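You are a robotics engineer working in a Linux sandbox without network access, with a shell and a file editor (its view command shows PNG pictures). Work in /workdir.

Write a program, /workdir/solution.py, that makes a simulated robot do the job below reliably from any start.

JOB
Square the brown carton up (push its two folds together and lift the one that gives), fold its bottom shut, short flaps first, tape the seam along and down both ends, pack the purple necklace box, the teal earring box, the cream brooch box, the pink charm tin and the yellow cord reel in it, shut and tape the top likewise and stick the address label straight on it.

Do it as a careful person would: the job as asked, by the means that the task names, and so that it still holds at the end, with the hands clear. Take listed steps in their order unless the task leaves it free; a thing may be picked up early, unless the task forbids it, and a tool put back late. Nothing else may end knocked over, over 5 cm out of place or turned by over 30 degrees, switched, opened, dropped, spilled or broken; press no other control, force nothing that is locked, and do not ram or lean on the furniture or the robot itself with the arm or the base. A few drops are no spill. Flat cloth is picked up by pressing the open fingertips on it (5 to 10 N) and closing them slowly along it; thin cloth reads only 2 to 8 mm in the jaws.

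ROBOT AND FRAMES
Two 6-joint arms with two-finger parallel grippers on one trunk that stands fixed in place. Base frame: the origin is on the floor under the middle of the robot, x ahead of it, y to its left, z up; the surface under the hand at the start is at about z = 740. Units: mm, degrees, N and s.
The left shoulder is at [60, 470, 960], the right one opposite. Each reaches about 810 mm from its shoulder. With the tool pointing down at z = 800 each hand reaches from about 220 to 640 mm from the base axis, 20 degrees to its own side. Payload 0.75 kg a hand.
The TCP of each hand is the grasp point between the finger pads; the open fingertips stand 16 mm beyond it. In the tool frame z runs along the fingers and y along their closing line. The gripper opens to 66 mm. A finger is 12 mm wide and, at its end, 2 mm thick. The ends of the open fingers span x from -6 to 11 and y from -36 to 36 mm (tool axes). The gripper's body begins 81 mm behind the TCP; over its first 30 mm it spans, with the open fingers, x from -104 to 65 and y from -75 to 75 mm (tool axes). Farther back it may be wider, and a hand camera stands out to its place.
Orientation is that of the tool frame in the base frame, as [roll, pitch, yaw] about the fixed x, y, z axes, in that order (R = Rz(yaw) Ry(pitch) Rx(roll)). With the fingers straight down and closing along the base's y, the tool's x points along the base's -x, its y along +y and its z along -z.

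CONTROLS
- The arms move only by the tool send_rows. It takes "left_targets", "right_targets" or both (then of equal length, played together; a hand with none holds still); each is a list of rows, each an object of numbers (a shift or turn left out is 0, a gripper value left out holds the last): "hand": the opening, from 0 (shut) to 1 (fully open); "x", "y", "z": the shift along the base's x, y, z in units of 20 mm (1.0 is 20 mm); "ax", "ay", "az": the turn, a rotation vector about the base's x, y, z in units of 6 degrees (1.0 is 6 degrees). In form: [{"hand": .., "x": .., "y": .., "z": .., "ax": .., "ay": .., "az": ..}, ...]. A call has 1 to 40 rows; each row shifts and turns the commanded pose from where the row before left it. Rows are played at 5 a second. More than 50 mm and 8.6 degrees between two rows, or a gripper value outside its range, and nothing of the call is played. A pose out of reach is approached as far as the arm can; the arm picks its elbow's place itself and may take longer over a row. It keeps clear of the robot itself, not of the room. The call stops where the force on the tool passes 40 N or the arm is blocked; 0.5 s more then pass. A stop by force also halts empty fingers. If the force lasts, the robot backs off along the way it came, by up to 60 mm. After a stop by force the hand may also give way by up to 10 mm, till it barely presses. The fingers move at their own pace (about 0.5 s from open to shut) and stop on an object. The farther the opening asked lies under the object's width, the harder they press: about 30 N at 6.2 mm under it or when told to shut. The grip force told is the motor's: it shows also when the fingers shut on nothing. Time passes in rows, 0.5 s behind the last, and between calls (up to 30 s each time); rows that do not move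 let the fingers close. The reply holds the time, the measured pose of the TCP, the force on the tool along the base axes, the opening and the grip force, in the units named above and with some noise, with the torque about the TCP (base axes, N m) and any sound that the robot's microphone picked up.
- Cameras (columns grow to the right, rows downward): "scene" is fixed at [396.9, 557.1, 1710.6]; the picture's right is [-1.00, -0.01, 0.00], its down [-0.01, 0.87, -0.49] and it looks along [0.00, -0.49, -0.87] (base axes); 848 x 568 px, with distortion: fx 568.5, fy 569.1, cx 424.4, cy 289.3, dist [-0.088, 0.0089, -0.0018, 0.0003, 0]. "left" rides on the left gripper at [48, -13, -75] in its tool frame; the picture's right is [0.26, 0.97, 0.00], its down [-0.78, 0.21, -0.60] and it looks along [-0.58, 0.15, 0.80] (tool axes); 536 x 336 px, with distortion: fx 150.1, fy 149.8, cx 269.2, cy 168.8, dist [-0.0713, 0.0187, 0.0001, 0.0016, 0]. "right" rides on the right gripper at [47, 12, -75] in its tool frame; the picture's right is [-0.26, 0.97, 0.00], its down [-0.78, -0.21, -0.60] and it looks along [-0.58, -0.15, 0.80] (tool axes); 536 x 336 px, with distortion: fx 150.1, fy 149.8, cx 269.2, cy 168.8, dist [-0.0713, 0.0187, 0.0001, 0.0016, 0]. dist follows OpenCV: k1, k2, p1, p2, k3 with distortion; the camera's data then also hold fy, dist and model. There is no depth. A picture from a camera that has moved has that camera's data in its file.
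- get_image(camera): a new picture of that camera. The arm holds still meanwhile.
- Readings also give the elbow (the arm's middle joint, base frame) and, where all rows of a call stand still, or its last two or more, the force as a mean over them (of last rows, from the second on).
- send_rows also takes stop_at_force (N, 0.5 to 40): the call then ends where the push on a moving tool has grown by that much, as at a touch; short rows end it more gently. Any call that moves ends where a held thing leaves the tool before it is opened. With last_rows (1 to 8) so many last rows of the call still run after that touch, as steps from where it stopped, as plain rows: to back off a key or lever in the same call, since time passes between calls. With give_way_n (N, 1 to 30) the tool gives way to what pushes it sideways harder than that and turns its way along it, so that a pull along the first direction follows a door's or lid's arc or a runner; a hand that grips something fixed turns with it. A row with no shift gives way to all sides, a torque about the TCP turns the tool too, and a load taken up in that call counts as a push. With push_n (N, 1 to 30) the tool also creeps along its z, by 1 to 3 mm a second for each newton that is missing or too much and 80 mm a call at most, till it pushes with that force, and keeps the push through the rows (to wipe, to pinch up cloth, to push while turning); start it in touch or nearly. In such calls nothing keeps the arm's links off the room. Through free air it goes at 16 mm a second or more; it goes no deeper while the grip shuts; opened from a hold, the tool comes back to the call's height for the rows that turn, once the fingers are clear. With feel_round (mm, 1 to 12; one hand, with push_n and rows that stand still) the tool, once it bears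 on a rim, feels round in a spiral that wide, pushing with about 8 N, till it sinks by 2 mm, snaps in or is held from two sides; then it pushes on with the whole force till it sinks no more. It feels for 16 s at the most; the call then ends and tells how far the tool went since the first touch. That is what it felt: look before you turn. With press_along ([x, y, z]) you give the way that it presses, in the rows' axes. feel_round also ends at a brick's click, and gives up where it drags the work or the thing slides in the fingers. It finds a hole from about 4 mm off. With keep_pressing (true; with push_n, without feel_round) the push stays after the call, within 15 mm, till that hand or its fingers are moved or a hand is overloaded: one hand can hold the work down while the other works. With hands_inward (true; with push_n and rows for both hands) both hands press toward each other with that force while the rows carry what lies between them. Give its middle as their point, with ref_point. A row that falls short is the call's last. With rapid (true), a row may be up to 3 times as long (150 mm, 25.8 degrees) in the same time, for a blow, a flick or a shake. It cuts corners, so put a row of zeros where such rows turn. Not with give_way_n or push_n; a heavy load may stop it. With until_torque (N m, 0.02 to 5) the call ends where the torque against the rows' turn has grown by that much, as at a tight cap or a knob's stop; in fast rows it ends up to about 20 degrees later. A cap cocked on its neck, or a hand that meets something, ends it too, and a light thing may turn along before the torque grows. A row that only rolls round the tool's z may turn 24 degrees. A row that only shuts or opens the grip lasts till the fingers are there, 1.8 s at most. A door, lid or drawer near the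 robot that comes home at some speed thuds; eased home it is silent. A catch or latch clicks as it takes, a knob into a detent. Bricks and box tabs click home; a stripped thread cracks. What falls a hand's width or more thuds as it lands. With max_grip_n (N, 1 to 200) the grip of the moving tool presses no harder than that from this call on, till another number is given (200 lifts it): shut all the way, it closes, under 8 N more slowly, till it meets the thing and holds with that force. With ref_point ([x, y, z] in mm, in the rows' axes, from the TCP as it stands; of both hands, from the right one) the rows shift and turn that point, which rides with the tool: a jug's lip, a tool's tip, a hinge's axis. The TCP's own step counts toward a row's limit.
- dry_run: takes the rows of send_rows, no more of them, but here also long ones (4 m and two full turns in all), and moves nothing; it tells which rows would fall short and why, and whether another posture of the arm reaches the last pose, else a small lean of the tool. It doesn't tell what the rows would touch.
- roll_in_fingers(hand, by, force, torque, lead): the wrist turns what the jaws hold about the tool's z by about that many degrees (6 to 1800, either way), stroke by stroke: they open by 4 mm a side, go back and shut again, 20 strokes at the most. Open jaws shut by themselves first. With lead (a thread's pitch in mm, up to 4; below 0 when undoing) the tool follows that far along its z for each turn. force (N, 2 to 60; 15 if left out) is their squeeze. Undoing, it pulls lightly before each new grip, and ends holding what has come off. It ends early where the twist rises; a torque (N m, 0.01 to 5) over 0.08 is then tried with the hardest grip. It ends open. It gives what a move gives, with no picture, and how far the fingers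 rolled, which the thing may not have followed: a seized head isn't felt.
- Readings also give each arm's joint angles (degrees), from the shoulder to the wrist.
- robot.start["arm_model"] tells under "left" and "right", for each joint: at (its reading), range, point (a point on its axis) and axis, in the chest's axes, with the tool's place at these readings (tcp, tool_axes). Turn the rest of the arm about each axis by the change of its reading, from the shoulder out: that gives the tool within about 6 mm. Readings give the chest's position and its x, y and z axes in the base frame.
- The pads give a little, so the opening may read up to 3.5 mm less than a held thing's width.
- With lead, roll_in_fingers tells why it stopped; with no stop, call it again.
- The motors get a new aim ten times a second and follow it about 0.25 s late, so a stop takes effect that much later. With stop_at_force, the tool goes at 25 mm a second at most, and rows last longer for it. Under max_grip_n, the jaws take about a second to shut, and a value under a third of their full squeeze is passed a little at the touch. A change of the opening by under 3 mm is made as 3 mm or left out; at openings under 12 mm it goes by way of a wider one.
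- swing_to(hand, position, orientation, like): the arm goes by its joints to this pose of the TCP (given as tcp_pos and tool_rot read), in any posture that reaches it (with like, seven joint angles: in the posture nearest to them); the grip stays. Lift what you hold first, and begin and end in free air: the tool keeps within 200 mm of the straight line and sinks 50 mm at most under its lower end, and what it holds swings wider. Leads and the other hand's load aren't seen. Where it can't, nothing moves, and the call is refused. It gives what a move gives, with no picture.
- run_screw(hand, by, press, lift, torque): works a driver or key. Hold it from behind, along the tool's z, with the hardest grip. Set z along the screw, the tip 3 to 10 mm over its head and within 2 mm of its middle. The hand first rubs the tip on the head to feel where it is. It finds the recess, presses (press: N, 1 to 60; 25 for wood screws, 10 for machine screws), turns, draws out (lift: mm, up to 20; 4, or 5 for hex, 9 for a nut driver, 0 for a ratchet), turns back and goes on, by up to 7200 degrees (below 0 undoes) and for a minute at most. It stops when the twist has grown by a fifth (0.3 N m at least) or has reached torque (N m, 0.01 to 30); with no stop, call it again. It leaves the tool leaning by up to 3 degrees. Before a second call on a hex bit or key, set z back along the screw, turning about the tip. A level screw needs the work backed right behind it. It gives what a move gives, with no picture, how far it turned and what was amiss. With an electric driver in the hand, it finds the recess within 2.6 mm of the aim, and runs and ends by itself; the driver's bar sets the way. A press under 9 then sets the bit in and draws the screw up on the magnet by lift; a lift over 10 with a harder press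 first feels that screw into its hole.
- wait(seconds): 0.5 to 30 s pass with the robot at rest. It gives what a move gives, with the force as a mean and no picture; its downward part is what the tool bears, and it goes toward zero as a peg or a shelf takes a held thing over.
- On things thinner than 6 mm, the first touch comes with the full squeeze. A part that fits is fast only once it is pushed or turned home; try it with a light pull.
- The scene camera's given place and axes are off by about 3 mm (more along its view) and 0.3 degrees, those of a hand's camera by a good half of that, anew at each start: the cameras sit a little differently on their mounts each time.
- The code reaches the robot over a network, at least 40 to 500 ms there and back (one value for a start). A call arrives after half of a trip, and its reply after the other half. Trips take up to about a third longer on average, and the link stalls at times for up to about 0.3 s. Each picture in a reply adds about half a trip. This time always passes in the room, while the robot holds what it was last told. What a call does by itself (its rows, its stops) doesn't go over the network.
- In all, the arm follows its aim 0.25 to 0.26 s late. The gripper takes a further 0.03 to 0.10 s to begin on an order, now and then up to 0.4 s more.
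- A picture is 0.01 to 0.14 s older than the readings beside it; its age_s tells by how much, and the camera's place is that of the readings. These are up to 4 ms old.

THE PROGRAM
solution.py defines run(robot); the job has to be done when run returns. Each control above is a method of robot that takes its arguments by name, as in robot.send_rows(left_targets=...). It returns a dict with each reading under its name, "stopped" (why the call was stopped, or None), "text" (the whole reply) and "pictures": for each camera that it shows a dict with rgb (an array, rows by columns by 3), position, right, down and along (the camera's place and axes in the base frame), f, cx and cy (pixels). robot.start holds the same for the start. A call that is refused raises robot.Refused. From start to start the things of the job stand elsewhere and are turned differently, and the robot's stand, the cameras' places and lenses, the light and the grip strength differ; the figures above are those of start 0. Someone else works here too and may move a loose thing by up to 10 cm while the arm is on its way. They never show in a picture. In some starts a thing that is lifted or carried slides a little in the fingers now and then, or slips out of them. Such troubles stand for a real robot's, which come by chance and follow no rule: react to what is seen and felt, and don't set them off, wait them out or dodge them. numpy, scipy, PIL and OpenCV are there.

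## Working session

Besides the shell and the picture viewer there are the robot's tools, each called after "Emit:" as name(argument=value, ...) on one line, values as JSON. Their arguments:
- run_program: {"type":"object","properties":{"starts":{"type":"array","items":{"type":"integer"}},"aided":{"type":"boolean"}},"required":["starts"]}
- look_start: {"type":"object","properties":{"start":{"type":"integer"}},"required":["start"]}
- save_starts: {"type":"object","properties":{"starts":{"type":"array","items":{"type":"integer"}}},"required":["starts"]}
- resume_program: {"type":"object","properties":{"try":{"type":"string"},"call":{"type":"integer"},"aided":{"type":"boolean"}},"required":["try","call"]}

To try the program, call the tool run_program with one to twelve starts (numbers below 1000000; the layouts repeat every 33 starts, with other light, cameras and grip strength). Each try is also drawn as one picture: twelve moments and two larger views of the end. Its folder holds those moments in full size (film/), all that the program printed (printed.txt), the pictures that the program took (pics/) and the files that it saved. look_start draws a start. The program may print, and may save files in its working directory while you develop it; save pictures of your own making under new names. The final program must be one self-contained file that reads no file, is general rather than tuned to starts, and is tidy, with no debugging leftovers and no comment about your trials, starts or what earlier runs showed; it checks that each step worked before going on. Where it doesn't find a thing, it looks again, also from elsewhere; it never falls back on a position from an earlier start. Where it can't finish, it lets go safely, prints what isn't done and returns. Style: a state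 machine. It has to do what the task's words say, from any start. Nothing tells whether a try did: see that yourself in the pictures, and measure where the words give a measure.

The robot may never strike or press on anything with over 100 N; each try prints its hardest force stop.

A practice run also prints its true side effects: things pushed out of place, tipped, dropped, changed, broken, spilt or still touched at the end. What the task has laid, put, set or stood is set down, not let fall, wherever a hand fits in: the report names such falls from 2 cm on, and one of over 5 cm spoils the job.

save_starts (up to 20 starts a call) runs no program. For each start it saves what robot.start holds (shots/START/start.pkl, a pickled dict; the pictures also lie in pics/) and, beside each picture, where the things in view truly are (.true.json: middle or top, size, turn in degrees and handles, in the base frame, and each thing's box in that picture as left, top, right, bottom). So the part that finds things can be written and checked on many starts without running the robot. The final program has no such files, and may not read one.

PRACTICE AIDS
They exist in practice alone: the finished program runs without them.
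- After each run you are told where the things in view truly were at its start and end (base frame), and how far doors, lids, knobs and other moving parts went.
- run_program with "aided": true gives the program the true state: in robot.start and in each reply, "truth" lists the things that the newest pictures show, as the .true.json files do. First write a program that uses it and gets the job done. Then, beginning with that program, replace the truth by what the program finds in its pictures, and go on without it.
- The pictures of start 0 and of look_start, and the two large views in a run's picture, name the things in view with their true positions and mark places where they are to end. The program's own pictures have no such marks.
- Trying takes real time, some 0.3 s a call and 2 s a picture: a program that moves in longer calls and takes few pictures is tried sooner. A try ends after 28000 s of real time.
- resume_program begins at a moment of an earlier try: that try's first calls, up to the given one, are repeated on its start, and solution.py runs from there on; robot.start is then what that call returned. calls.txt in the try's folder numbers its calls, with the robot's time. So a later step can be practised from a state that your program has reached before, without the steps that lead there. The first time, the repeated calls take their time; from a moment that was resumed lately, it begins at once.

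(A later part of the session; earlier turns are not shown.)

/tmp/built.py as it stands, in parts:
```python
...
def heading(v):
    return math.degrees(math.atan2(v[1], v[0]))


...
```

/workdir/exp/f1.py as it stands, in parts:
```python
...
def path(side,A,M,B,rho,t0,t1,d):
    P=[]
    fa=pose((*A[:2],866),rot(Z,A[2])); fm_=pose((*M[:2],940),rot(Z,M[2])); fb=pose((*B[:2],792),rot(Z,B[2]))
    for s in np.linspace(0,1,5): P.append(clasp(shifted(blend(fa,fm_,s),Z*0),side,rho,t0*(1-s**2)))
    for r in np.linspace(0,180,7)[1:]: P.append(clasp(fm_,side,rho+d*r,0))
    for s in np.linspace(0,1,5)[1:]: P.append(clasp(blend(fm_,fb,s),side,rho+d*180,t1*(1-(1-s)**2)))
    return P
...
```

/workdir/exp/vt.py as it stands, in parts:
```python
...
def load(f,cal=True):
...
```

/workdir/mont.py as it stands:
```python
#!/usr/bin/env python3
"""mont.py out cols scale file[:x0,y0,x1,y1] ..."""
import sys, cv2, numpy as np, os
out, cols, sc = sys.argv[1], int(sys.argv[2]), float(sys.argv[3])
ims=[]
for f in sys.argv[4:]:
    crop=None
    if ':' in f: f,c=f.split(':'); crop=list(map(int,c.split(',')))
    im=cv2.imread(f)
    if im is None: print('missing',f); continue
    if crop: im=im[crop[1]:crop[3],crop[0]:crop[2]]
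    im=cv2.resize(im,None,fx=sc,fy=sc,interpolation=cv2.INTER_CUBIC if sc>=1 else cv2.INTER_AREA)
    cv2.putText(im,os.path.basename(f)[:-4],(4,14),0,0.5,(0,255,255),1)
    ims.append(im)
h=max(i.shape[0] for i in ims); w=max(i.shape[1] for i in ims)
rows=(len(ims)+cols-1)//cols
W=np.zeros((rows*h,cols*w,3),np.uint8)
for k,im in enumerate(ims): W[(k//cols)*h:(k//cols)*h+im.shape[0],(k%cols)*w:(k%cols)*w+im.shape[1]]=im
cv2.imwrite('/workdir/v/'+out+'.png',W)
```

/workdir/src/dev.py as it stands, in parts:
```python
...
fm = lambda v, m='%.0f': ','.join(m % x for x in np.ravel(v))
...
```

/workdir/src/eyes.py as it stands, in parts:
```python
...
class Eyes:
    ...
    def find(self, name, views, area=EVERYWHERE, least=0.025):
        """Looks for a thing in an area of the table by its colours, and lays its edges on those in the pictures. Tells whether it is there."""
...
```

```bash
cd /workdir; sed -n 520,1033p src/job.py
```

```text
        carton = self.carton
        walls = {side: carton.facing(Y * SIDE[side], LONG) for side in SIDE}
        toward = -seam_frame(carton)[:3, 0]
        leans = (0, 90), (20, 35)
        self.fold([{"left": (walls["left"], leans, left, toward), "right": (walls["right"], leans, right, toward)}
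                   for left in (0, -10, -18, 10) for right in (0, 12, -12)],
                  96, None, 4.5 if upper(carton) == BOTTOM else 6, ("carton",) + GOODS)
        self.expect(**{wall: 45.0 for wall in LONG})
        return "check"

    def line_up(self):
        """Slides the shut carton to where the gun can reach both its ends."""
        seam = seam_frame(self.carton)
        self.slide(self.station(), seam[:3, 3], seam[:3, 1] * 52, 60)
        return "check"

    # ------------------------------------------------------------ taping

    def gun_place(self, home):
        """The place nearest to the gun's own where it is clear of the carton, and the hand can lean back over it."""
        places = [shifted(home, (x, y, 0)) @ pose(R=rot(Z, -turn * heading(home[:3, 0]))) for x in range(-60, 130, 10) for y in range(-120, 70, 10)
                  for turn in (0, 1)]
        places.sort(key=lambda T: sum(gap(T, home)))

        def rate(T):
            space = self.room.space(self.things["gun"].boxes(T), ("gun",))
            return space - 100 if space < 20 else min(self.room_at_gun(T @ GUN_GRIP), 7) - sum(gap(T, home)) / 20

        return best(places, rate, 5.4)[0]

    def room_at_gun(self, grip):
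        return min(self.rate({"right": [shifted(grip, Z * up)]}, ("gun", "table"), OPEN) + up for up in (0, 160))

    def sight_gun(self):
        def hover(gun):
            poses = [shifted(gun.T @ by_handle(-38, 40, turn), Z * 130) for turn in (0, -20, 20, -45, 45, -90, 90)]
            return best(poses, lambda T: self.rate({"right": [T]}), 0)[0]

        return self.sight("right", "gun", hover)

    def take_gun(self, gun, grip):
        """The right hand shuts round the gun's handle, just above the plate that the gun lies on."""
        hands, arm = self.hands, self.arm["right"]
        hands.travel(right=shifted(grip, Z * 70), jaws={"right": OPEN})
        self.still_there("right", gun)
        self.homes.setdefault("gun", gun.T @ self.astray)
        hands.free(right=shifted(grip, Z * 12), step=12, within=4)
        hands.touch(-Z, 21, right=shifted(grip, Z * 6))
        hands.move(right=shifted(arm.at, Z * max(1.5, grip[2, 3] + 4 - arm.at[2, 3])), step=4)
        self.seize(20, "right")
        self.note("gun", arm.jaws, arm.at[2, 3] - grip[2, 3])

    def leave_gun(self, T):
        """Lets go of the gun, and sees how far it lies from its own place."""
        hands, arm, gun = self.hands, self.arm["right"], self.things["gun"]
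        gun.T, arm.load, arm.weight = T, None, 0.0
        hands.grip(right=OPEN)
        hands.move(right=shifted(arm.goal, Z * 130))
        if self.eyes.thing("gun", "scene", "right"):
            self.astray = inv(gun.T) @ self.homes.pop("gun")
        self.note("astray", *gap(self.astray, np.eye(4)))

    def fetch_gun(self):
        """The right hand takes the tape gun by its handle, close to the roll."""
        hands, arm, gun = self.hands, self.arm["right"], self.sight_gun()
        grip = self.choose([gun.T @ by_handle(-38, 40, turn, aside) for turn in (0, 6, -6) for aside in (0, 5, -5, 10, -10)], self.room_at_gun, 7)
        if self.room_at_gun(grip) < 1 and self.tries[self.stage] < 4:
            return "shift_gun"
        self.take_gun(gun, grip)
        arm.load, arm.hold = gun, inv(arm.at) @ grip @ inv(GUN_GRIP)
        hands.move(right=shifted(arm.goal, Z * 40), step=8, rest=0)
        arm.weight = 4.0
        hands.move(right=shifted(arm.goal, Z * 120), step=12)
        if not self.eyes.held("right"):
            raise Trouble("the gun does not sit right in the hand")
        return "hold_flaps"

    def shift_gun(self):
        """Drags the gun, with the hand upright, to where it can be picked up or, after the taping, back to its own place."""
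        gun = self.sight_gun()
        home = self.homes.get("gun", gun.T @ self.astray)
        goal = home if TOP in self.taped else self.gun_place(home)
        grip = self.choose([by_handle(-54, lean, turn) for turn in (0, 180) for lean in (10, 0, 20, -10)],
                           lambda grip: min(self.room_at_gun(T @ grip) for T in (gun.T, goal)), 7)
        self.take_gun(gun, gun.T @ grip)
        self.hands.move(right=shifted(goal @ inv(gun.T) @ self.arm["right"].goal, Z * 3), step=6, turn=3)
        self.leave_gun(goal)
        return "check"

    def holds(self, beside):
        """The way down for the left hand that holds the flaps shut, on the seam or beside it, and the room that it has."""
        poses = [fingertips((0, 56, 0), aim(leaning(Y, 37 + more), x=-Y)) if beside else fingertips((-60, 0, 0), aim(leaning(-X, 25 + more), x=X))
                 for more in (0, 5, 10, 15)]
        ways = [[seam_frame(self.carton) @ shifted(T, Z * up) for up in (25 if beside else 85, 0)] for T in poses]
        return best(ways, lambda way: self.rate({"left": way}, ("carton",), OPEN), 4)

    def room_to_tape(self):
        farthest = (RIM + 25, 0, FAR_SLANT), (-RIM - 5, 8, NEAR_SLANT), (-RIM - 8, -TAIL, NEAR_SLANT)
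        rooms = [self.rate({"right": [gun_pose(seam_frame(self.carton), *place) @ GUN_GRIP]}, ("carton",), 20) for place in farthest]
        return min(*rooms, self.holds(False)[1], self.holds(True)[1])

    def press(self, beside):
        """The left hand comes down on the carton and stays there, pressing."""
        above, on = self.holds(beside)[0]
        self.hands.travel(left=above, jaws={"left": OPEN})
        self.hands.move(left=on, step=8, rest=0)
        self.hands.move(push={"left": HOLDING}, least=3)

    def let_up(self):
        self.hands.move(left=shifted(self.arm["left"].goal, Z * 25), push={"left": 0 * Z}, step=10)

    def hold_flaps(self):
        """The left hand presses both long flaps shut."""
        self.press(beside=False)
        self.expect(**{wall: 90.0 for wall in LONG})
        self.things["carton"] = self.still_standing()
        self.aside = 0.0
        return "tape_far_end"

    def roll(self, *way, along=0.0, down=0.0, step=4, **options):
        """Takes the gun's roller through places by the seam, pressing so; tells how often tape was heard to come off."""
        hands, seam = self.hands, seam_frame(self.carton) @ pose(Y * self.aside)
        before, push = hands.heard["rip"], seam[:3, 0] * along - Z * down
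        options.update(right=[gun_pose(seam, *place) @ inv(self.arm["right"].hold) for place in way] or None, step=step, turn=3)
        try:
            hands.move(push={"right": push}, **options)
        except Trouble:             # in the outstretched arm, friction alone can read as the limit of force
            self.note("roll again")
            self.still_holding("right")
            hands.move(push={"left": HOLDING}, least=3)
            hands.move(push={"right": 0.7 * push}, **options)
        self.still_holding("right")
        if along or down: self.note("roll", way[-1:], along, down, "rips", hands.heard["rip"] - before, "F", np.linalg.norm(self.arm["right"].force))
        return hands.heard["rip"] - before

    def tape_far_end(self):
        """Sticks the tape's end on the far wall and brings it up over the edge."""
        self.hands.travel(right=gun_pose(seam_frame(self.carton), RIM + 30, 40, 190) @ inv(self.arm["right"].hold), step=25)
        self.eyes.held("right")
        for self.aside, more in TAPE_TRIES:
            force = 17 + more
            self.roll((RIM + 25, 0, FAR_SLANT), (RIM + 25, -38, FAR_SLANT), step=12, rest=0)
            if self.roll((RIM, -38, FAR_SLANT), along=-force, least=6) or self.roll((RIM, -26, FAR_SLANT), along=-force, step=3):
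                break
        else:
            raise Trouble("the tape does not stick to the far wall")
        self.roll((RIM, -10, FAR_SLANT), (RIM, 2, FAR_SLANT), along=-force, step=3)
        self.roll((RIM - 10, 10, FAR_SLANT), least=4)
        self.eyes.held("right")
        self.roll((RIM + 2, 10, 192), (RIM - 6, 19, 188), (LENGTH / 2, 20, 183), (LENGTH / 2 - 6, 16, 175), rest=0)
        return "tape_seam"

    def lay(self, start, end):
        """Rolls along a stretch of the seam, again if need be, till the tape is heard to stick all the way."""
        slant = lambda along: np.interp(along, (-100, 100), (150, 172))
        wanted, heard, middle = round((start - end) / 20) - 1, 0, self.aside
        for aside in (0, 12, -12):
            self.aside = middle + aside
            self.roll((start, 16, slant(start)), step=12, rest=0)
            heard += self.roll((start, ROLLER_RADIUS, slant(start)), down=10, least=2)
            heard += self.roll((end, ROLLER_RADIUS, slant(end)), down=10, step=3.4)
            if heard >= wanted:
                return
            self.roll((end, 20, slant(end)))
        raise Trouble("the tape does not stick along the seam")

    def tape_seam(self):
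        """Tapes the far half of the seam, moves the holding hand aside and tapes the near half."""
        self.lay(LENGTH / 2 - 6, 22)
        self.stuck.add(upper(self.carton))
        self.let_up()
        self.press(beside=True)
        self.eyes.held("right")
        self.lay(22, 10 - LENGTH / 2)
        return "tape_near_end"

    def tape_near_end(self):
        """Rolls the tape down the near wall and draws the gun away till the tape parts."""
        self.roll((10 - LENGTH / 2, 15, 138), least=2)
        self.eyes.held("right")
        self.roll((6 - RIM, 16, 132), (-RIM - 4, 8, NEAR_SLANT), (-RIM - 5, -6, NEAR_SLANT), rest=0)
        self.roll((-RIM, -8, NEAR_SLANT), along=11, least=5)
        middle = self.aside
        for aside, more in TAPE_TRIES:
            self.roll((-RIM - 6, -10, NEAR_SLANT), least=2, rest=0)          # pressed all the way, the roller would hang on the wall's edge
            self.aside = middle + aside
            self.roll((-RIM - 6, -17, NEAR_SLANT), rest=0)
            heard = self.roll((-RIM, -24, NEAR_SLANT), along=12, least=5, rest=0)
            if heard + self.roll((-RIM, -TAIL, NEAR_SLANT), along=16 + more, step=3, rest=2):
                break
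            self.roll((-RIM - 8, -TAIL, NEAR_SLANT))
        else:
            raise Trouble("the tape does not stick to the near wall")
        self.roll((-RIM - 25, -25, 132), step=6, rest=0)
        self.roll((-RIM - 30, 20, 142), (-RIM - 10, 60, 155), step=12)
        self.let_up()
        self.taped.append(upper(self.carton))
        return "return_gun"

    def return_gun(self):
        """Lays the gun down at its own place, or as near to it as there is room."""
        hands, arm = self.hands, self.arm["right"]
        goal = self.gun_place(self.homes["gun"])
        down = goal @ GUN_GRIP
        hands.travel(left=PARK["left"], right=shifted(down, Z * 80), step=25)
        self.eyes.held("right")
        hands.free(right=shifted(down, Z * 30), step=12, within=4)
        arm.weight = 2.0
        hands.touch(-Z, 24, right=shifted(down, Z * 9))
        hands.move(right=shifted(arm.at, Z * 1.5), step=4)
        self.leave_gun(goal)
        return "check"

    # ------------------------------------------------------------ packing

    def flip(self):
        """Clasps the carton between both hands, turns it straight and lays it on its far end, with its open top toward the robot."""
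        hands, carton = self.hands, self.carton
        askew = heading(seam_frame(carton)[:3, 0])
        turning = [carton.copy(turn_about(carton.T[:3, 3], Z, -askew * s) @ carton.T) for s in np.linspace(0, 1, 5)]

        def plan(place, along):
            grips = [clasp(step, tilt, along) for step, tilt in zip(turning, (30, 24, 16, 8, 4))]
            path = tumble(turning[-1], pose((*place, 0), rot(Y, 90) @ turning[-1].T[:3, :3]))
            return grips, carried(grips[-1], turning[-1], path), path[-1]

        def rate(choice):
            grips, poses, laid = plan(*choice)
            poses = [withdrawn(grips[0], 28)] + grips[::2] + poses + [withdrawn(poses[-1], 20)]
            return min(self.room.space(laid.boxes(), ("carton",)), self.rate(together(poses), ("carton",), 40))

        choices = [((x, y), along) for along in (0, -10, -18) for x in (465, 455, 445) for y in (0, -20, 20, -40)]
        grips, poses, laid = plan(*self.choose(choices, rate, 8))
        self.approach(withdrawn(grips[0], 28), 40)
        hands.free(**withdrawn(grips[0], 9), step=10)
        hands.move(**grips[0], step=4, rest=0)
        hands.move(push=squeezing(grips[0], 7), least=3, rest=0)
        self.guesses += turning[2::2]
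        self.expect(laid.T)
        hands.move(**together(grips[1:]), push=squeezing(grips[-1], 13), step=10, turn=4)
        hands.move(**together(poses[:-1]), step=10, turn=4, rest=0)
        hands.move(**poses[-1], step=4)
        hands.move(**withdrawn(poses[-1], 20), push=squeezing(poses[-1], 0), step=4)
        return "check"

    def stand_upright(self):
        places = [PACKING + by for by in ((0, 0), (-8, 8), (0, -15), (0, -30), (0, -45), (0, -60), (0, -75))]
        self.upend(TOP, LONG, [standing(place, SEAM + 180 * (self.carton.T[2, 0] < 0), TOP) for place in places], [-55, -70, 55])
        self.packing = self.carton.T[:2, 3]
        return "check"

    def spread(self):
        """Bends both long flaps far outward, so that they stay open wide enough for the hand."""
        hands, carton = self.hands, self.carton
        walls = {side: carton.facing(Y * SIDE[side], LONG) for side in SIDE}
        outward = {side: carton.wall(wall)[:3, 1] for side, wall in walls.items()}

        def at(out, up, lean=25):
            return {side: fingertips(apply(carton.flap(TOP, wall, 0), (0, out, up)), aim(leaning(outward[side], lean), x=-seam_frame(carton)[:3, 0]))
                    for side, wall in walls.items()}

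        def arc(start, end):
            return [at(55 * sind(a) - 3 * cosd(a), 55 * cosd(a) + 3 * sind(a), np.interp(a, (45, 100), (22, 10))) for a in np.linspace(start, end, 6)]

        self.approach(at(-26, 110), 0)
        hands.free(**at(-26, 60), step=12)
        hands.move(**together([at(0, 54), at(37, 41)]), step=6, push={side: way * 4 for side, way in outward.items()}, rest=0)
        hands.move(**together(arc(45, 118)), step=8, push={side: -Z * 4 for side in SIDE}, rest=35)
        hands.move(**together(arc(118, 55)), step=12, push={side: 0 * Z for side in SIDE}, rest=0)
        hands.move(**lifted(self.goals(), 70))
        self.expect(**{wall: -66.0 for wall in LONG})
        return "check"

    def pick(self, thing, grip):
        """The left hand takes one of the goods and lifts it."""
        hands, arm = self.hands, self.arm["left"]
        hands.travel(left=shifted(grip, Z * 55), jaws={"left": OPEN})
        self.still_there("left", thing)
        hands.free(left=shifted(grip, Z * 22), step=12)
        if abs(grip[2, 1]) > 0.2:        # the upper finger gets a hold only with the lower one right down
            hands.touch(-Z, 24, left=shifted(grip, Z * 10))
            hands.move(left=shifted(grip, Z * (arm.at[2, 3] + 0.5 - grip[2, 3])), step=4)
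        else:
            hands.move(left=grip, step=6)
        if apply(arm.at, fingers(OPEN))[:, 2].min() > thing.T[2, 3] + thing.parts[0].half[2] - 4:
            raise Trouble(f"a finger has come down on the {thing.name}")
        self.seize(2 * thing.parts[0].half[np.abs(grip[:3, 1] @ thing.T[:3, :2]).argmax()], "left", max_grip_n=14, rest=6)
        self.homes[thing.name] = thing.T
        arm.opening, arm.load, arm.hold = arm.jaws, thing, inv(arm.at) @ thing.T
        hands.move(left=shifted(grip, Z * 55), step=12)
        self.still_holding("left")

    def put(self, way, opening):
        """The left hand takes what it holds down along some poses, lets go and comes back."""
        hands, arm = self.hands, self.arm["left"]
        hands.move(left=way[0], step=12)
        hands.free(left=way[1], step=12)
        hands.move(left=way[2:], step=7)
        self.still_holding("left")
        if arm.at[2, 3] > way[-1][2, 3] + 10:
            raise Trouble(f"the {arm.load.name} does not go down")
        arm.load.T, arm.load = arm.at @ arm.hold, None
        hands.grip(left=opening, max_grip_n=200)
        hands.move(left=way[::-1], step=12)

    def set_down(self, T):
        arm = self.arm["left"]
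        self.hands.travel(left=shifted(T @ inv(arm.hold), Z * 56), step=35)
        self.still_holding("left")
        self.eyes.held("left")
        self.put([shifted(T @ inv(arm.hold), Z * up) for up in (56, 23, 1)], OPEN)

    def way_in(self, name, tilt, sign):
        """The poses that take one of the goods to its place in the carton, clear of where the short flaps will swing."""
        seam, (along, across, up) = seam_frame(self.carton), SLOTS[name]
        tip = FLOOR + up + 2 * SHAPES[name][0].half[2] - 8 - seam[2, 3]
        R = aim(-Z, x=Y * sign) @ rot(Y, tilt)
        return [seam @ fingertips((along * share, across, max(tip, z)), R) for share, z in ((0.4, 55), (0.4, 15), (0.4, -15), (1, -40), (1, -99))]

    def take_goods(self):
        """Picks up the next of the goods, with a grip that leaves room to set it down in the carton."""
        name = GOODS[len(self.packed)]
        thing = self.sight("left", name, lambda thing: self.overlook("left", thing))
        half = thing.parts[0].half

        def grip(yaw, tilt):
            return thing.T @ fingertips(Z * (half[2] - 10), rot(Z, yaw) @ aim(-Z, x=X) @ rot(Y, tilt))

        yaws = range(0, 360, 30) if thing.parts[0].drum else (0, 180)
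        taking = {(yaw, tilt): self.room_to_take(thing, grip(yaw, tilt)) for yaw in yaws for tilt in (0, 10, -10)}
        if max(taking.values()) < 3:
            if np.all(np.abs(apply(inv(self.carton.T), thing.T[:3, 3])) < (LENGTH / 2, WIDTH / 2, HEIGHT / 2)):
                self.packed.append(name)
                return "check"
            return self.bring_near(thing)
        putting = {(tilt, sign): self.rate({"left": self.way_in(name, tilt, sign)}, GOODS + ("bottom flap", "table"), 2 * half[1] + 8) + 3
                   for tilt in (0, 10, -10) for sign in (1, -1)}
        yaw, tilt, sign = self.choose([(yaw, tilt, sign) for tilt, sign in putting for yaw in yaws],
                                      lambda choice: min(taking[choice[:2]], putting[choice[1:]]), 8)
        self.stowing = tilt, sign, inv(grip(yaw, tilt)) @ thing.T
        self.pick(thing, grip(yaw, tilt))
        return "stow_goods"

    def stow_goods(self):
        """Sets what the left hand holds down in the carton."""
        arm, (tilt, sign, meant) = self.arm["left"], self.stowing
        name = arm.load.name
        self.hands.travel(left=self.way_in(name, tilt, sign)[0], step=35)
        self.still_standing()
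        self.eyes.held("left")
        self.still_holding("left")
        if gap(meant, arm.hold)[0] > 15 or meant[:3, 2] @ arm.hold[:3, 2] < cosd(15):
            return "shift_goods"
        slip = (meant - arm.hold)[:3, 3] * [1, 0, 1]
        self.put([T @ pose(slip) for T in self.way_in(name, tilt, sign)], 2 * SHAPES[name][0].half[1] + 8)
        self.packed.append(name)
        return "check"

    def room_to_take(self, thing, grip):
        return self.rate({"left": [shifted(grip, Z * 55), grip]}, (thing.name, "board", "table"), OPEN)

    def bring_near(self, thing):
        """Takes one of the goods that lies too far off with the hand leaning back, and sets it down within reach."""
        box, middle = thing.parts[0], thing.T[:3, 3]
        back = level(shoulder("left") - middle)
        turns = range(0, 360, 30) if box.drum else range(0, 360, 90 if 2 * box.half[0] < 58 else 180)
        grips = []
        for lean, turn, along in itertools.product((15, 20, 25, 30, 35), turns, (0, 25, -25) if box.half[0] > 50 else (0,)):
            R = aim(leaning(back, lean), x=rot(Z, turn) @ thing.T[:3, 0])
            if abs(R[2, 1]) < sind(23):
                grips.append(fingertips(apply(thing.T, (along, 0, box.half[2] - 11 - 10 * abs(R[2, 1]))), R))
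        grip, room = best(sorted(grips, key=lambda T: abs(T[2, 1])), lambda T: self.room_to_take(thing, T), 4)
        if room < -4:
            raise Trouble(f"the {thing.name} lies out of reach")

        def spot(x, y):
            T = pose((x, y, 0), thing.T[:3, :3])
            ground = self.room.ground(box.moved(T))
            return ground and shifted(T, Z * (ground + box.half[2]))

        def rate(T):
            moved = T @ inv(thing.T)
            return min(self.room.space([box.moved(T)], (thing.name, "board")) - 15, self.room_to_take(thing, moved @ grip),
                       self.room.inset("table", box.moved(T).frame()).min() - 10,
                       max(self.room_to_take(thing, T @ fingertips(Z * (box.half[2] - 10), aim(-Z, x=X * sign))) for sign in (1, -1)))

        spots = [T for x in range(320, 560, 30) for y in range(200, 480, 30) if (T := spot(x, y)) is not None]
        goal = best(sorted(spots, key=lambda T: gap(T, thing.T)[0]), rate, 15)[0]
        self.note("bring near", thing.name, grip[2, :3], room, goal[:3, 3], rate(goal))
        self.stowing = None
        self.pick(thing, grip)
        self.homes[thing.name] = goal
        return "shift_goods"

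    def shift_goods(self):
        """Sets what the left hand holds down on the table, to take it anew."""
        self.set_down(self.homes[self.arm["left"].load.name])
        return "check"

    # ------------------------------------------------------------ labelling

    def fetch_label(self):
        """Pinches the end of the label that stands out from the feeder, and peels it off."""
        hands = self.hands
        label = self.sight("right", "label", lambda label: self.overlook("right", label))

        def way(choice):
            under = label.T @ scooping(*choice, 0, 7)
            grip = label.T @ scooping(*choice, choice[0], SCOOP / 2)
            return ([backed(under, 45), under] + [label.T @ scooping(*choice, bend) for bend in np.linspace(0, choice[0], 4)]
                    + [grip, shifted(grip, label.T[:3, :3] @ vec(-8, 0, 20)), shifted(grip, Z * 90)])

        choices = [(pitch, slant, sign) for slants in ((-25, -35, -15, -45, 0, -55), (25, 45)) for pitch in (45, 50, 55, 62, 70)
                   for slant in slants for sign in (-1, 1)]
        choice = self.choose(choices, lambda choice: self.rate({"right": way(choice)}, ("label", "feeder"), SCOOP), 6)
        near, *scoop, grip, peeled, up = way(choice)
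        hands.travel(right=near, jaws={"right": SCOOP})
        self.still_there("right", label)
        hands.free(right=backed(scoop[0], 25), step=10)
        hands.move(right=scoop[0], step=6)
        hands.move(right=scoop[1:], step=3)
        self.pinched, self.labelled = inv(pinch(*choice[1:])), False
        hands.persist(right=grip, jaws={"right": 0}, step=2.5, rest=0, in_step=True)
        hands.persist(jaws={"right": 0}, rest=3)
        hands.persist(right=peeled, step=6, rest=0)
        hands.persist(right=up, step=6)
        if self.eyes.coloured(self.eyes.look("right"), "label", label.T) > 0.35:
            self.pinched = None
            raise Trouble("the label is still on the feeder")
        return "lay_label"

    def dabbing(self, side, place, points, boxes=()):
        """A stance in which a hand reaches some points over the label past some boxes, and the room that it has."""
        stances = [(toward, lean, sign) for toward in (0, 45, -45, 180, 135, -135) for lean in (22, 30, 15) for sign in (1, -1)]
        boxes = self.room.boxes(("carton", "label")) + list(boxes)
        return best(stances, lambda stance: self.room.rate({side: [place @ dab(*point, *stance) for point in points]}, (), 36, boxes), 6)

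    def label_turned(self, droop):
        """Measures how the label sits between the fingers, and tells by how much it has turned there."""
        arm, before = self.arm["right"], self.pinched
        if (T := self.eyes.hanging(self.eyes.look("scene", "left"), arm.at @ before, droop)) is not None:
            self.pinched = inv(arm.at) @ T
        return gap(before, self.pinched)[1]

    def lay_label(self):
        """Lets the label's hanging end touch the carton, straight along the seam, and lowers the rest."""
        hands, arm, seam = self.hands, self.arm["right"], seam_frame(self.carton)

        def way(place):
            return [place @ T @ inv(self.pinched) for T in (shifted(laying(70), Z * 40), *map(laying, (70, 55, 40, 24)))]

        def rate(place):
            poses = way(place)
            room = self.rate({"right": poses + [shifted(poses[-1], place[:3, :3] @ by) for by in WITHDRAWAL]}, ("label",), 0)
            return room if room < -100 else min(room, self.dabbing("left", place, PIN, body(arm, arm.solve(poses[-1])))[1])

        places = [seam @ pose(Y * 30 * side, rot(Z, turn)) for side, turn in ((1, 180), (-1, 180), (0, 90), (1, 0), (-1, 0))]
        place = best(places, rate, 4)[0]
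        self.note((inv(seam) @ place)[:2, 3], np.array([rate(place) for place in places]))
        arm.load, arm.hold = Thing("label", place, [Box(np.eye(4), (120, 100, 50))]), self.pinched
        hands.travel(right=way(place)[0], step=25, but=("label",))
        self.still_standing()
        arm.load = None
        patient = self.tries[self.stage] < 4
        if self.label_turned(12) > 8 and patient:
            return "lay_label"
        poses = way(place)
        for T in poses[1:]:
            hands.free(right=T, step=6)
        if self.label_turned(-14) > 5 and patient:
            hands.move(right=poses[::-1], step=8)
            return "lay_label"
        self.label_place = place
        return "pin_label"

    def pin_label(self):
        """The left hand pins the label's far end down while the right lets go."""
        hands, arm, place = self.hands, self.arm["right"], self.label_place
        stance = self.dabbing("left", place, PIN, body(arm))[0]
        above, near, on = (place @ dab(*point, *stance) for point in PIN)
        hands.travel(left=above, jaws={"left": 36}, but=("label",))
        hands.free(left=near, step=10)
        hands.move(left=on, step=4, rest=0)
        self.pinched = None
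        hands.move(push={"left": -Z * 14}, least=4)
        hands.move(right=shifted(arm.goal, Z * 3), jaws={"right": 16}, rest=4)
        hands.move(right=[shifted(arm.goal, place[:3, :3] @ by) for by in WITHDRAWAL], step=4)
        hands.move(left=shifted(self.arm["left"].goal, Z * 50), push={"left": 0 * Z}, step=10)
        return "check"

    def smooth_label(self):
        """A hand dabs the label down from end to end; wiping would drag the carton."""
        hands, points = self.hands, [(along, up) for along in (DABS[0], DABS[-1]) for up in (0, 45)]
        stances = {side: self.dabbing(side, self.label_place, points, body(self.arm[other(side)])) for side in SIDE}
        side = self.choose(("left", "right"), lambda side: stances[side][1], 6)

        def on(along, up):
            return self.label_place @ dab(along, up, *stances[side][0])

        self.approach({side: on(DABS[0], 45)}, 36)
        for along in DABS:
            hands.move(**{side: [on(along, 12), on(along, 0)]}, step=10, rest=0)
            hands.move(push={side: -Z * 12}, least=3)
            hands.move(**{side: on(along, 12)}, push={side: 0 * Z}, step=6, rest=0)
        hands.move(**{side: on(DABS[-1], 45)}, step=10)
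        self.labelled = True
        return "check"


def run(robot):
    hands = Mover(robot)
    job = Job(hands, Eyes(hands))
    while job.state:
        job.step()
```

```bash
cd /workdir
grep -n "" runs/118_start67/log.txt | sed -n '/spread/,/fold_short/p' | cut -c1-200 | head -90
```

```text
60:[331] t=679 spread
61:    [348] c=363,21,792 yaw=-32 th=88 fl=-70,-1,-69,1 off=1/0 0.34 
62:[349] t=719 take_goods
63:    [353] chose 8 4.8
64:[362] t=736 stow_goods
65:    [363] STOP stopped in row 7 (left hand): the held thing left the tool; the commanded pose is now the 
66:  [367] SHORT | L p=374,14,919 e=1,-4,4 r=-0,-0,-0 F=-3,3,-8 j=0
67:    [374] HELD NOT SEEN
68:stow_goods: the necklace box has slipped out
69:[375] t=750 recover
70:    [386] c=362,21,792 yaw=-32 th=88 fl=-68,-1,-67,1 off=1/0 0.34 
71:    [393] c=363,21,792 yaw=-32 th=88 fl=-70,-1,-69,1 off=1/0 0.34 
72:[394] t=779 take_goods
73:    [398] no necklace box
74:    [403] no necklace box
75:    [403] no necklace box
76:    [407] no necklace box
77:    [412] no necklace box
78:    [412] no necklace box
79:    [416] no necklace box
80:    [421] no necklace box
81:    [421] no necklace box
82:take_goods: the necklace box is not to be found
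83:[422] t=816 recover
84:    [433] c=362,21,792 yaw=-32 th=88 fl=-68,-1,-69,0 off=1/0 0.34 
85:    [438] c=363,21,792 yaw=-32 th=88 fl=-70,-1,-69,1 off=0/0 0.34 
86:[439] t=838 take_goods
87:    [443] no necklace box
88:    [448] no necklace box
89:    [448] no necklace box
90:    [452] necklace box ERR 6,-1,-12 moved 154 0.042
91:    [456] necklace box ERR 4,-2,-12 moved 2 0.130
92:    [456] bring near necklace box 0.3,-0.0,-1.0 -3.2 440.0,440.0,754.0 10.1
93:    [460] necklace box ERR 5,-1,-12 moved 1 0.115
94:[465] t=875 shift_goods
95:    [469] held necklace box moved 3/2 0.23 ERR 3,0,-12
96:    [479] c=363,21,792 yaw=-32 th=88 fl=-69,-0,-69,1 off=0/0 0.33 
97:[480] t=893 take_goods
98:    [484] necklace box ERR 1,0,0 moved 7 0.218
99:    [484] chose 0 9.1
100:[494] t=911 stow_goods
101:    [513] c=363,21,792 yaw=-32 th=88 fl=-70,-0,-69,0 off=0/0 0.36 
102:    [513] in [0.55]
103:[514] t=947 take_goods
104:    [518] chose 2 8.7
105:[527] t=965 stow_goods
106:    [545] c=363,21,792 yaw=-32 th=88 fl=-70,-0,-69,1 off=0/0 0.35 
107:    [545] in [0.63]
108:[546] t=992 take_goods
109:    [550] chose 7 6.7
110:[560] t=1015 stow_goods
111:    [568] held brooch box moved 1/2 0.15 ERR -0,-0,-2
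112:    [578] c=364,20,792 yaw=-32 th=88 fl=-70,-0,-69,1 off=1/0 0.35 
113:    [578] in [0.7]
114:[579] t=1042 take_goods
115:    [583] chose 0 12.8
116:[593] t=1067 stow_goods
117:    [612] c=363,20,792 yaw=-32 th=88 fl=-70,-0,-69,1 off=0/0 0.36 
118:    [612] in [0.67]
119:[613] t=1099 take_goods
120:    [617] cord reel ERR -0,-1,0 moved 10 0.295
121:    [617] chose 36 16.4
122:[626] t=1122 stow_goods
123:    [645] c=363,20,792 yaw=-32 th=88 fl=-70,-1,-69,1 off=0/0 0.36 
124:    [645] in [0.72]
125:[646] t=1152 fold_short
```

```bash
cd /workdir; grep -B6 -A14 "stand_upright:" runs/118_start76/log.txt | cut -c1-200; echo ......; grep -B4 -A5 "NOT SEEN" runs/118_start77/log.txt | cut -c1-200; echo .....; grep -B8 -A14 "lay_label:" runs/118_start86/log.txt | cut -c1-200
```

```text
    [278] chose 12 8.9
    [296] c=462,2,853 yaw=-179 th=87 fl=0,0,0,0 off=3/3 0.22 
[297] t=640 stand_upright
    [297] chose 1 12.7
  [306] SHORT | L p=325,79,812 e=-27,0,13 r=0,-1,0 F=-3,11,7 j=40
  [306] SHORT | R p=348,-80,911 e=-7,-1,2 r=-0,-0,0 F=-5,-13,4 j=40
stand_upright: the left hand stops 30 mm short
[307] t=667 recover
    [316] c=462,0,853 yaw=-179 th=87 fl=90,95,90,93 off=1/1 0.21 
    [322] c=462,1,853 yaw=-179 th=87 fl=90,95,90,93 off=1/1 0.23 
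[323] t=690 stand_upright
    [323] chose 12 15.4
    [341] c=353,27,792 yaw=-32 th=87 fl=0,-2,-0,1 off=2/1 0.22+ 
[342] t=748 spread
    [359] c=352,26,792 yaw=-32 th=87 fl=-67,-2,-68,1 off=1/0 0.32 
[360] t=792 take_goods
    [364] chose 0 9.4
  [371] SHORT | L p=575,320,813 e=3,-0,6 r=0,-0,-0 F=2,-1,-8 j=66
[375] t=816 stow_goods
    [396] c=352,27,792 yaw=-32 th=87 fl=-67,-2,-68,1 off=0/0 0.34 
    [396] in [0.6]
......
    [105] chose 3 12.7
    [122] c=352,-14,867 yaw=89 th=90 fl=-2,-2,2,-0 off=3/1 0.17+ 
[123] t=244 fold_short
    [123] chose 4 4.4
    [128] CARTON NOT SEEN
    [151] c=352,-12,867 yaw=92 th=88 fl=-4,107,1,106 off=1/2 0.20+ 
[152] t=315 drag
    [152] chose 3 18.2
    [167] c=354,-67,867 yaw=148 th=87 fl=-1,99,-0,98 off=4/1 0.25 
[168] t=342 fold_long
.....
    [722] astray 14.6 0.3
    [728] c=361,-53,792 yaw=-33 th=87 fl=90,93,90,93 off=2/0 0.28 
    [728] tape 6.3,5.8,5.7,5.8,5.8,5.7,5.2,4.9,4.3,4.0,3.6
[729] t=1532 fetch_label
    [733] chose 8 6.6
[748] t=1568 lay_label
    [748] 0.0,-30.0 -1000.0,13.2,-500.0,-5.8,-13.0
    [753] c=373,-32,792 yaw=-34 th=86 fl=90,93,90,93 off=24/0 0.20+ ERR 12,19,-0 0 th -2 fl -0,0,-0,-0
lay_label: the carton has been moved
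[754] t=1581 recover
    [764] c=360,-53,792 yaw=-33 th=86 fl=90,93,90,93 off=25/0 0.25+ 
[765] t=1600 lay_label
    [765] 0.0,-30.0 -1000.0,13.2,-500.0,-5.8,-13.0
    [773] hanging -1.5,3.7,-3.0 0.25
    [781] hanging -0.6,-4.8,1.1 0.43
[782] t=1619 pin_label
    [795] c=361,-53,792 yaw=-33 th=87 fl=90,93,90,93 off=1/0 0.24 
    [795] label 4,-30 yaw 0.1 0.44 true 3,-29,0 yaw -0 z 844,845
[796] t=1650 smooth_label
    [796] chose 0 9.7
    [825] c=362,-54,792 yaw=-33 th=87 fl=90,93,90,93 off=2/0 0.24 
    [825] label 4,-30 yaw 0.1 0.46 true 3,-29,0 yaw -0 z 844,845
[826] t=1702 finish
```

```bash
cd /workdir/exp; cat > /tmp/a.py <<'E'
import sys; sys.path.insert(0,'/workdir/exp')
from vt import *
run='118_start67'
for f in sorted(glob.glob(f'/workdir/runs/{run}/0[34]*.pkl')):
    n=int(os.path.basename(f)[:4])
    if n in (352,353,369,370,401,402,403,450,451,452,456,468,469,484):
        d=pickle.load(open(f,'rb')); t={t['name']:t for t in d['truth']}.get('purple necklace box'); print(os.path.basename(f),t and {k:t[k] for k in ('centre','yaw','tilt','foot_top_z') if k in t}, fm(d['things']['board'].T[:2,3]),heading(d['things']['board'].T[:3,0]))
E
python3 /tmp/a.py; cd ..; python3 mont.py m 3 1 runs/118_start67/0401s* runs/118_start67/0402l*png runs/118_start67/0403r*png runs/118_start67/0398l*png runs/118_start67/0452l*png runs/118_start67/0456l*png 2>&1 | tail -2; ls runs/118_start67/0401s*
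```

```text
0352s_take_goods.pkl {'centre': [630.0, 437.0, 765.0], 'yaw': -27.0, 'tilt': 0, 'foot_top_z': [751.0, 779.0]} 593,346 156.08532313524836
0353l_take_goods.pkl {'centre': [630.0, 437.0, 765.0], 'yaw': -27.0, 'tilt': 0, 'foot_top_z': [751.0, 779.0]} 593,346 156.08532313524836
0369s_stow_goods.pkl {'centre': [579.0, 291.0, 777.0], 'yaw': -29.0, 'tilt': 43, 'foot_top_z': [750.0, 805.0]} 593,346 156.08532313524836
0370l_stow_goods.pkl {'centre': [579.0, 291.0, 777.0], 'yaw': -29.0, 'tilt': 43, 'foot_top_z': [750.0, 805.0]} 593,346 156.08532313524836
0401s_take_goods.pkl {'centre': [579.0, 291.0, 777.0], 'yaw': -29.0, 'tilt': 43, 'foot_top_z': [750.0, 805.0]} 593,346 156.08532313524836
0402l_take_goods.pkl {'centre': [579.0, 291.0, 777.0], 'yaw': -29.0, 'tilt': 43, 'foot_top_z': [750.0, 805.0]} 593,346 156.08532313524836
0403r_take_goods.pkl {'centre': [579.0, 291.0, 777.0], 'yaw': -29.0, 'tilt': 43, 'foot_top_z': [750.0, 805.0]} 593,346 156.08532313524836
0451s_take_goods.pkl {'centre': [579.0, 291.0, 777.0], 'yaw': -29.0, 'tilt': 43, 'foot_top_z': [750.0, 805.0]} 593,346 156.08532313524836
0452l_take_goods.pkl {'centre': [579.0, 291.0, 777.0], 'yaw': -29.0, 'tilt': 43, 'foot_top_z': [750.0, 805.0]} 593,346 156.08532313524836
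0456l_take_goods.pkl {'centre': [579.0, 291.0, 777.0], 'yaw': -29.0, 'tilt': 43, 'foot_top_z': [750.0, 805.0]} 593,346 156.08532313524836
0468s_shift_goods.pkl {'centre': [431.0, 436.0, 823.0], 'yaw': -29.0, 'tilt': 44, 'foot_top_z': [795.0, 851.0]} 593,346 156.08532313524836
0469l_shift_goods.pkl {'centre': [431.0, 436.0, 823.0], 'yaw': -29.0, 'tilt': 44, 'foot_top_z': [795.0, 851.0]} 593,346 156.08532313524836
0484l_take_goods.pkl {'centre': [436.0, 441.0, 754.0], 'yaw': -22.0, 'tilt': 0, 'foot_top_z': [740.0, 768.0]} 593,346 156.08532313524836
missing runs/118_start67/0401s_take_goods.pkl
runs/118_start67/0401s_take_goods.pkl
runs/118_start67/0401s_take_goods.png
```

```bash
cd /workdir; python3 mont.py m 3 1 runs/118_start67/0402l*png runs/118_start67/0403r*png runs/118_start67/0398l*png runs/118_start67/0452l*png runs/118_start67/0456l*png runs/118_start67/0401s*png:200,100,736,436 2>&1 | tail -2
```

```text
[ WARN:0@0.026] global loadsave.cpp:275 findDecoder imread_('runs/118_start67/0401s*png'): can't open/read file: check file path/integrity
missing runs/118_start67/0401s*png
```

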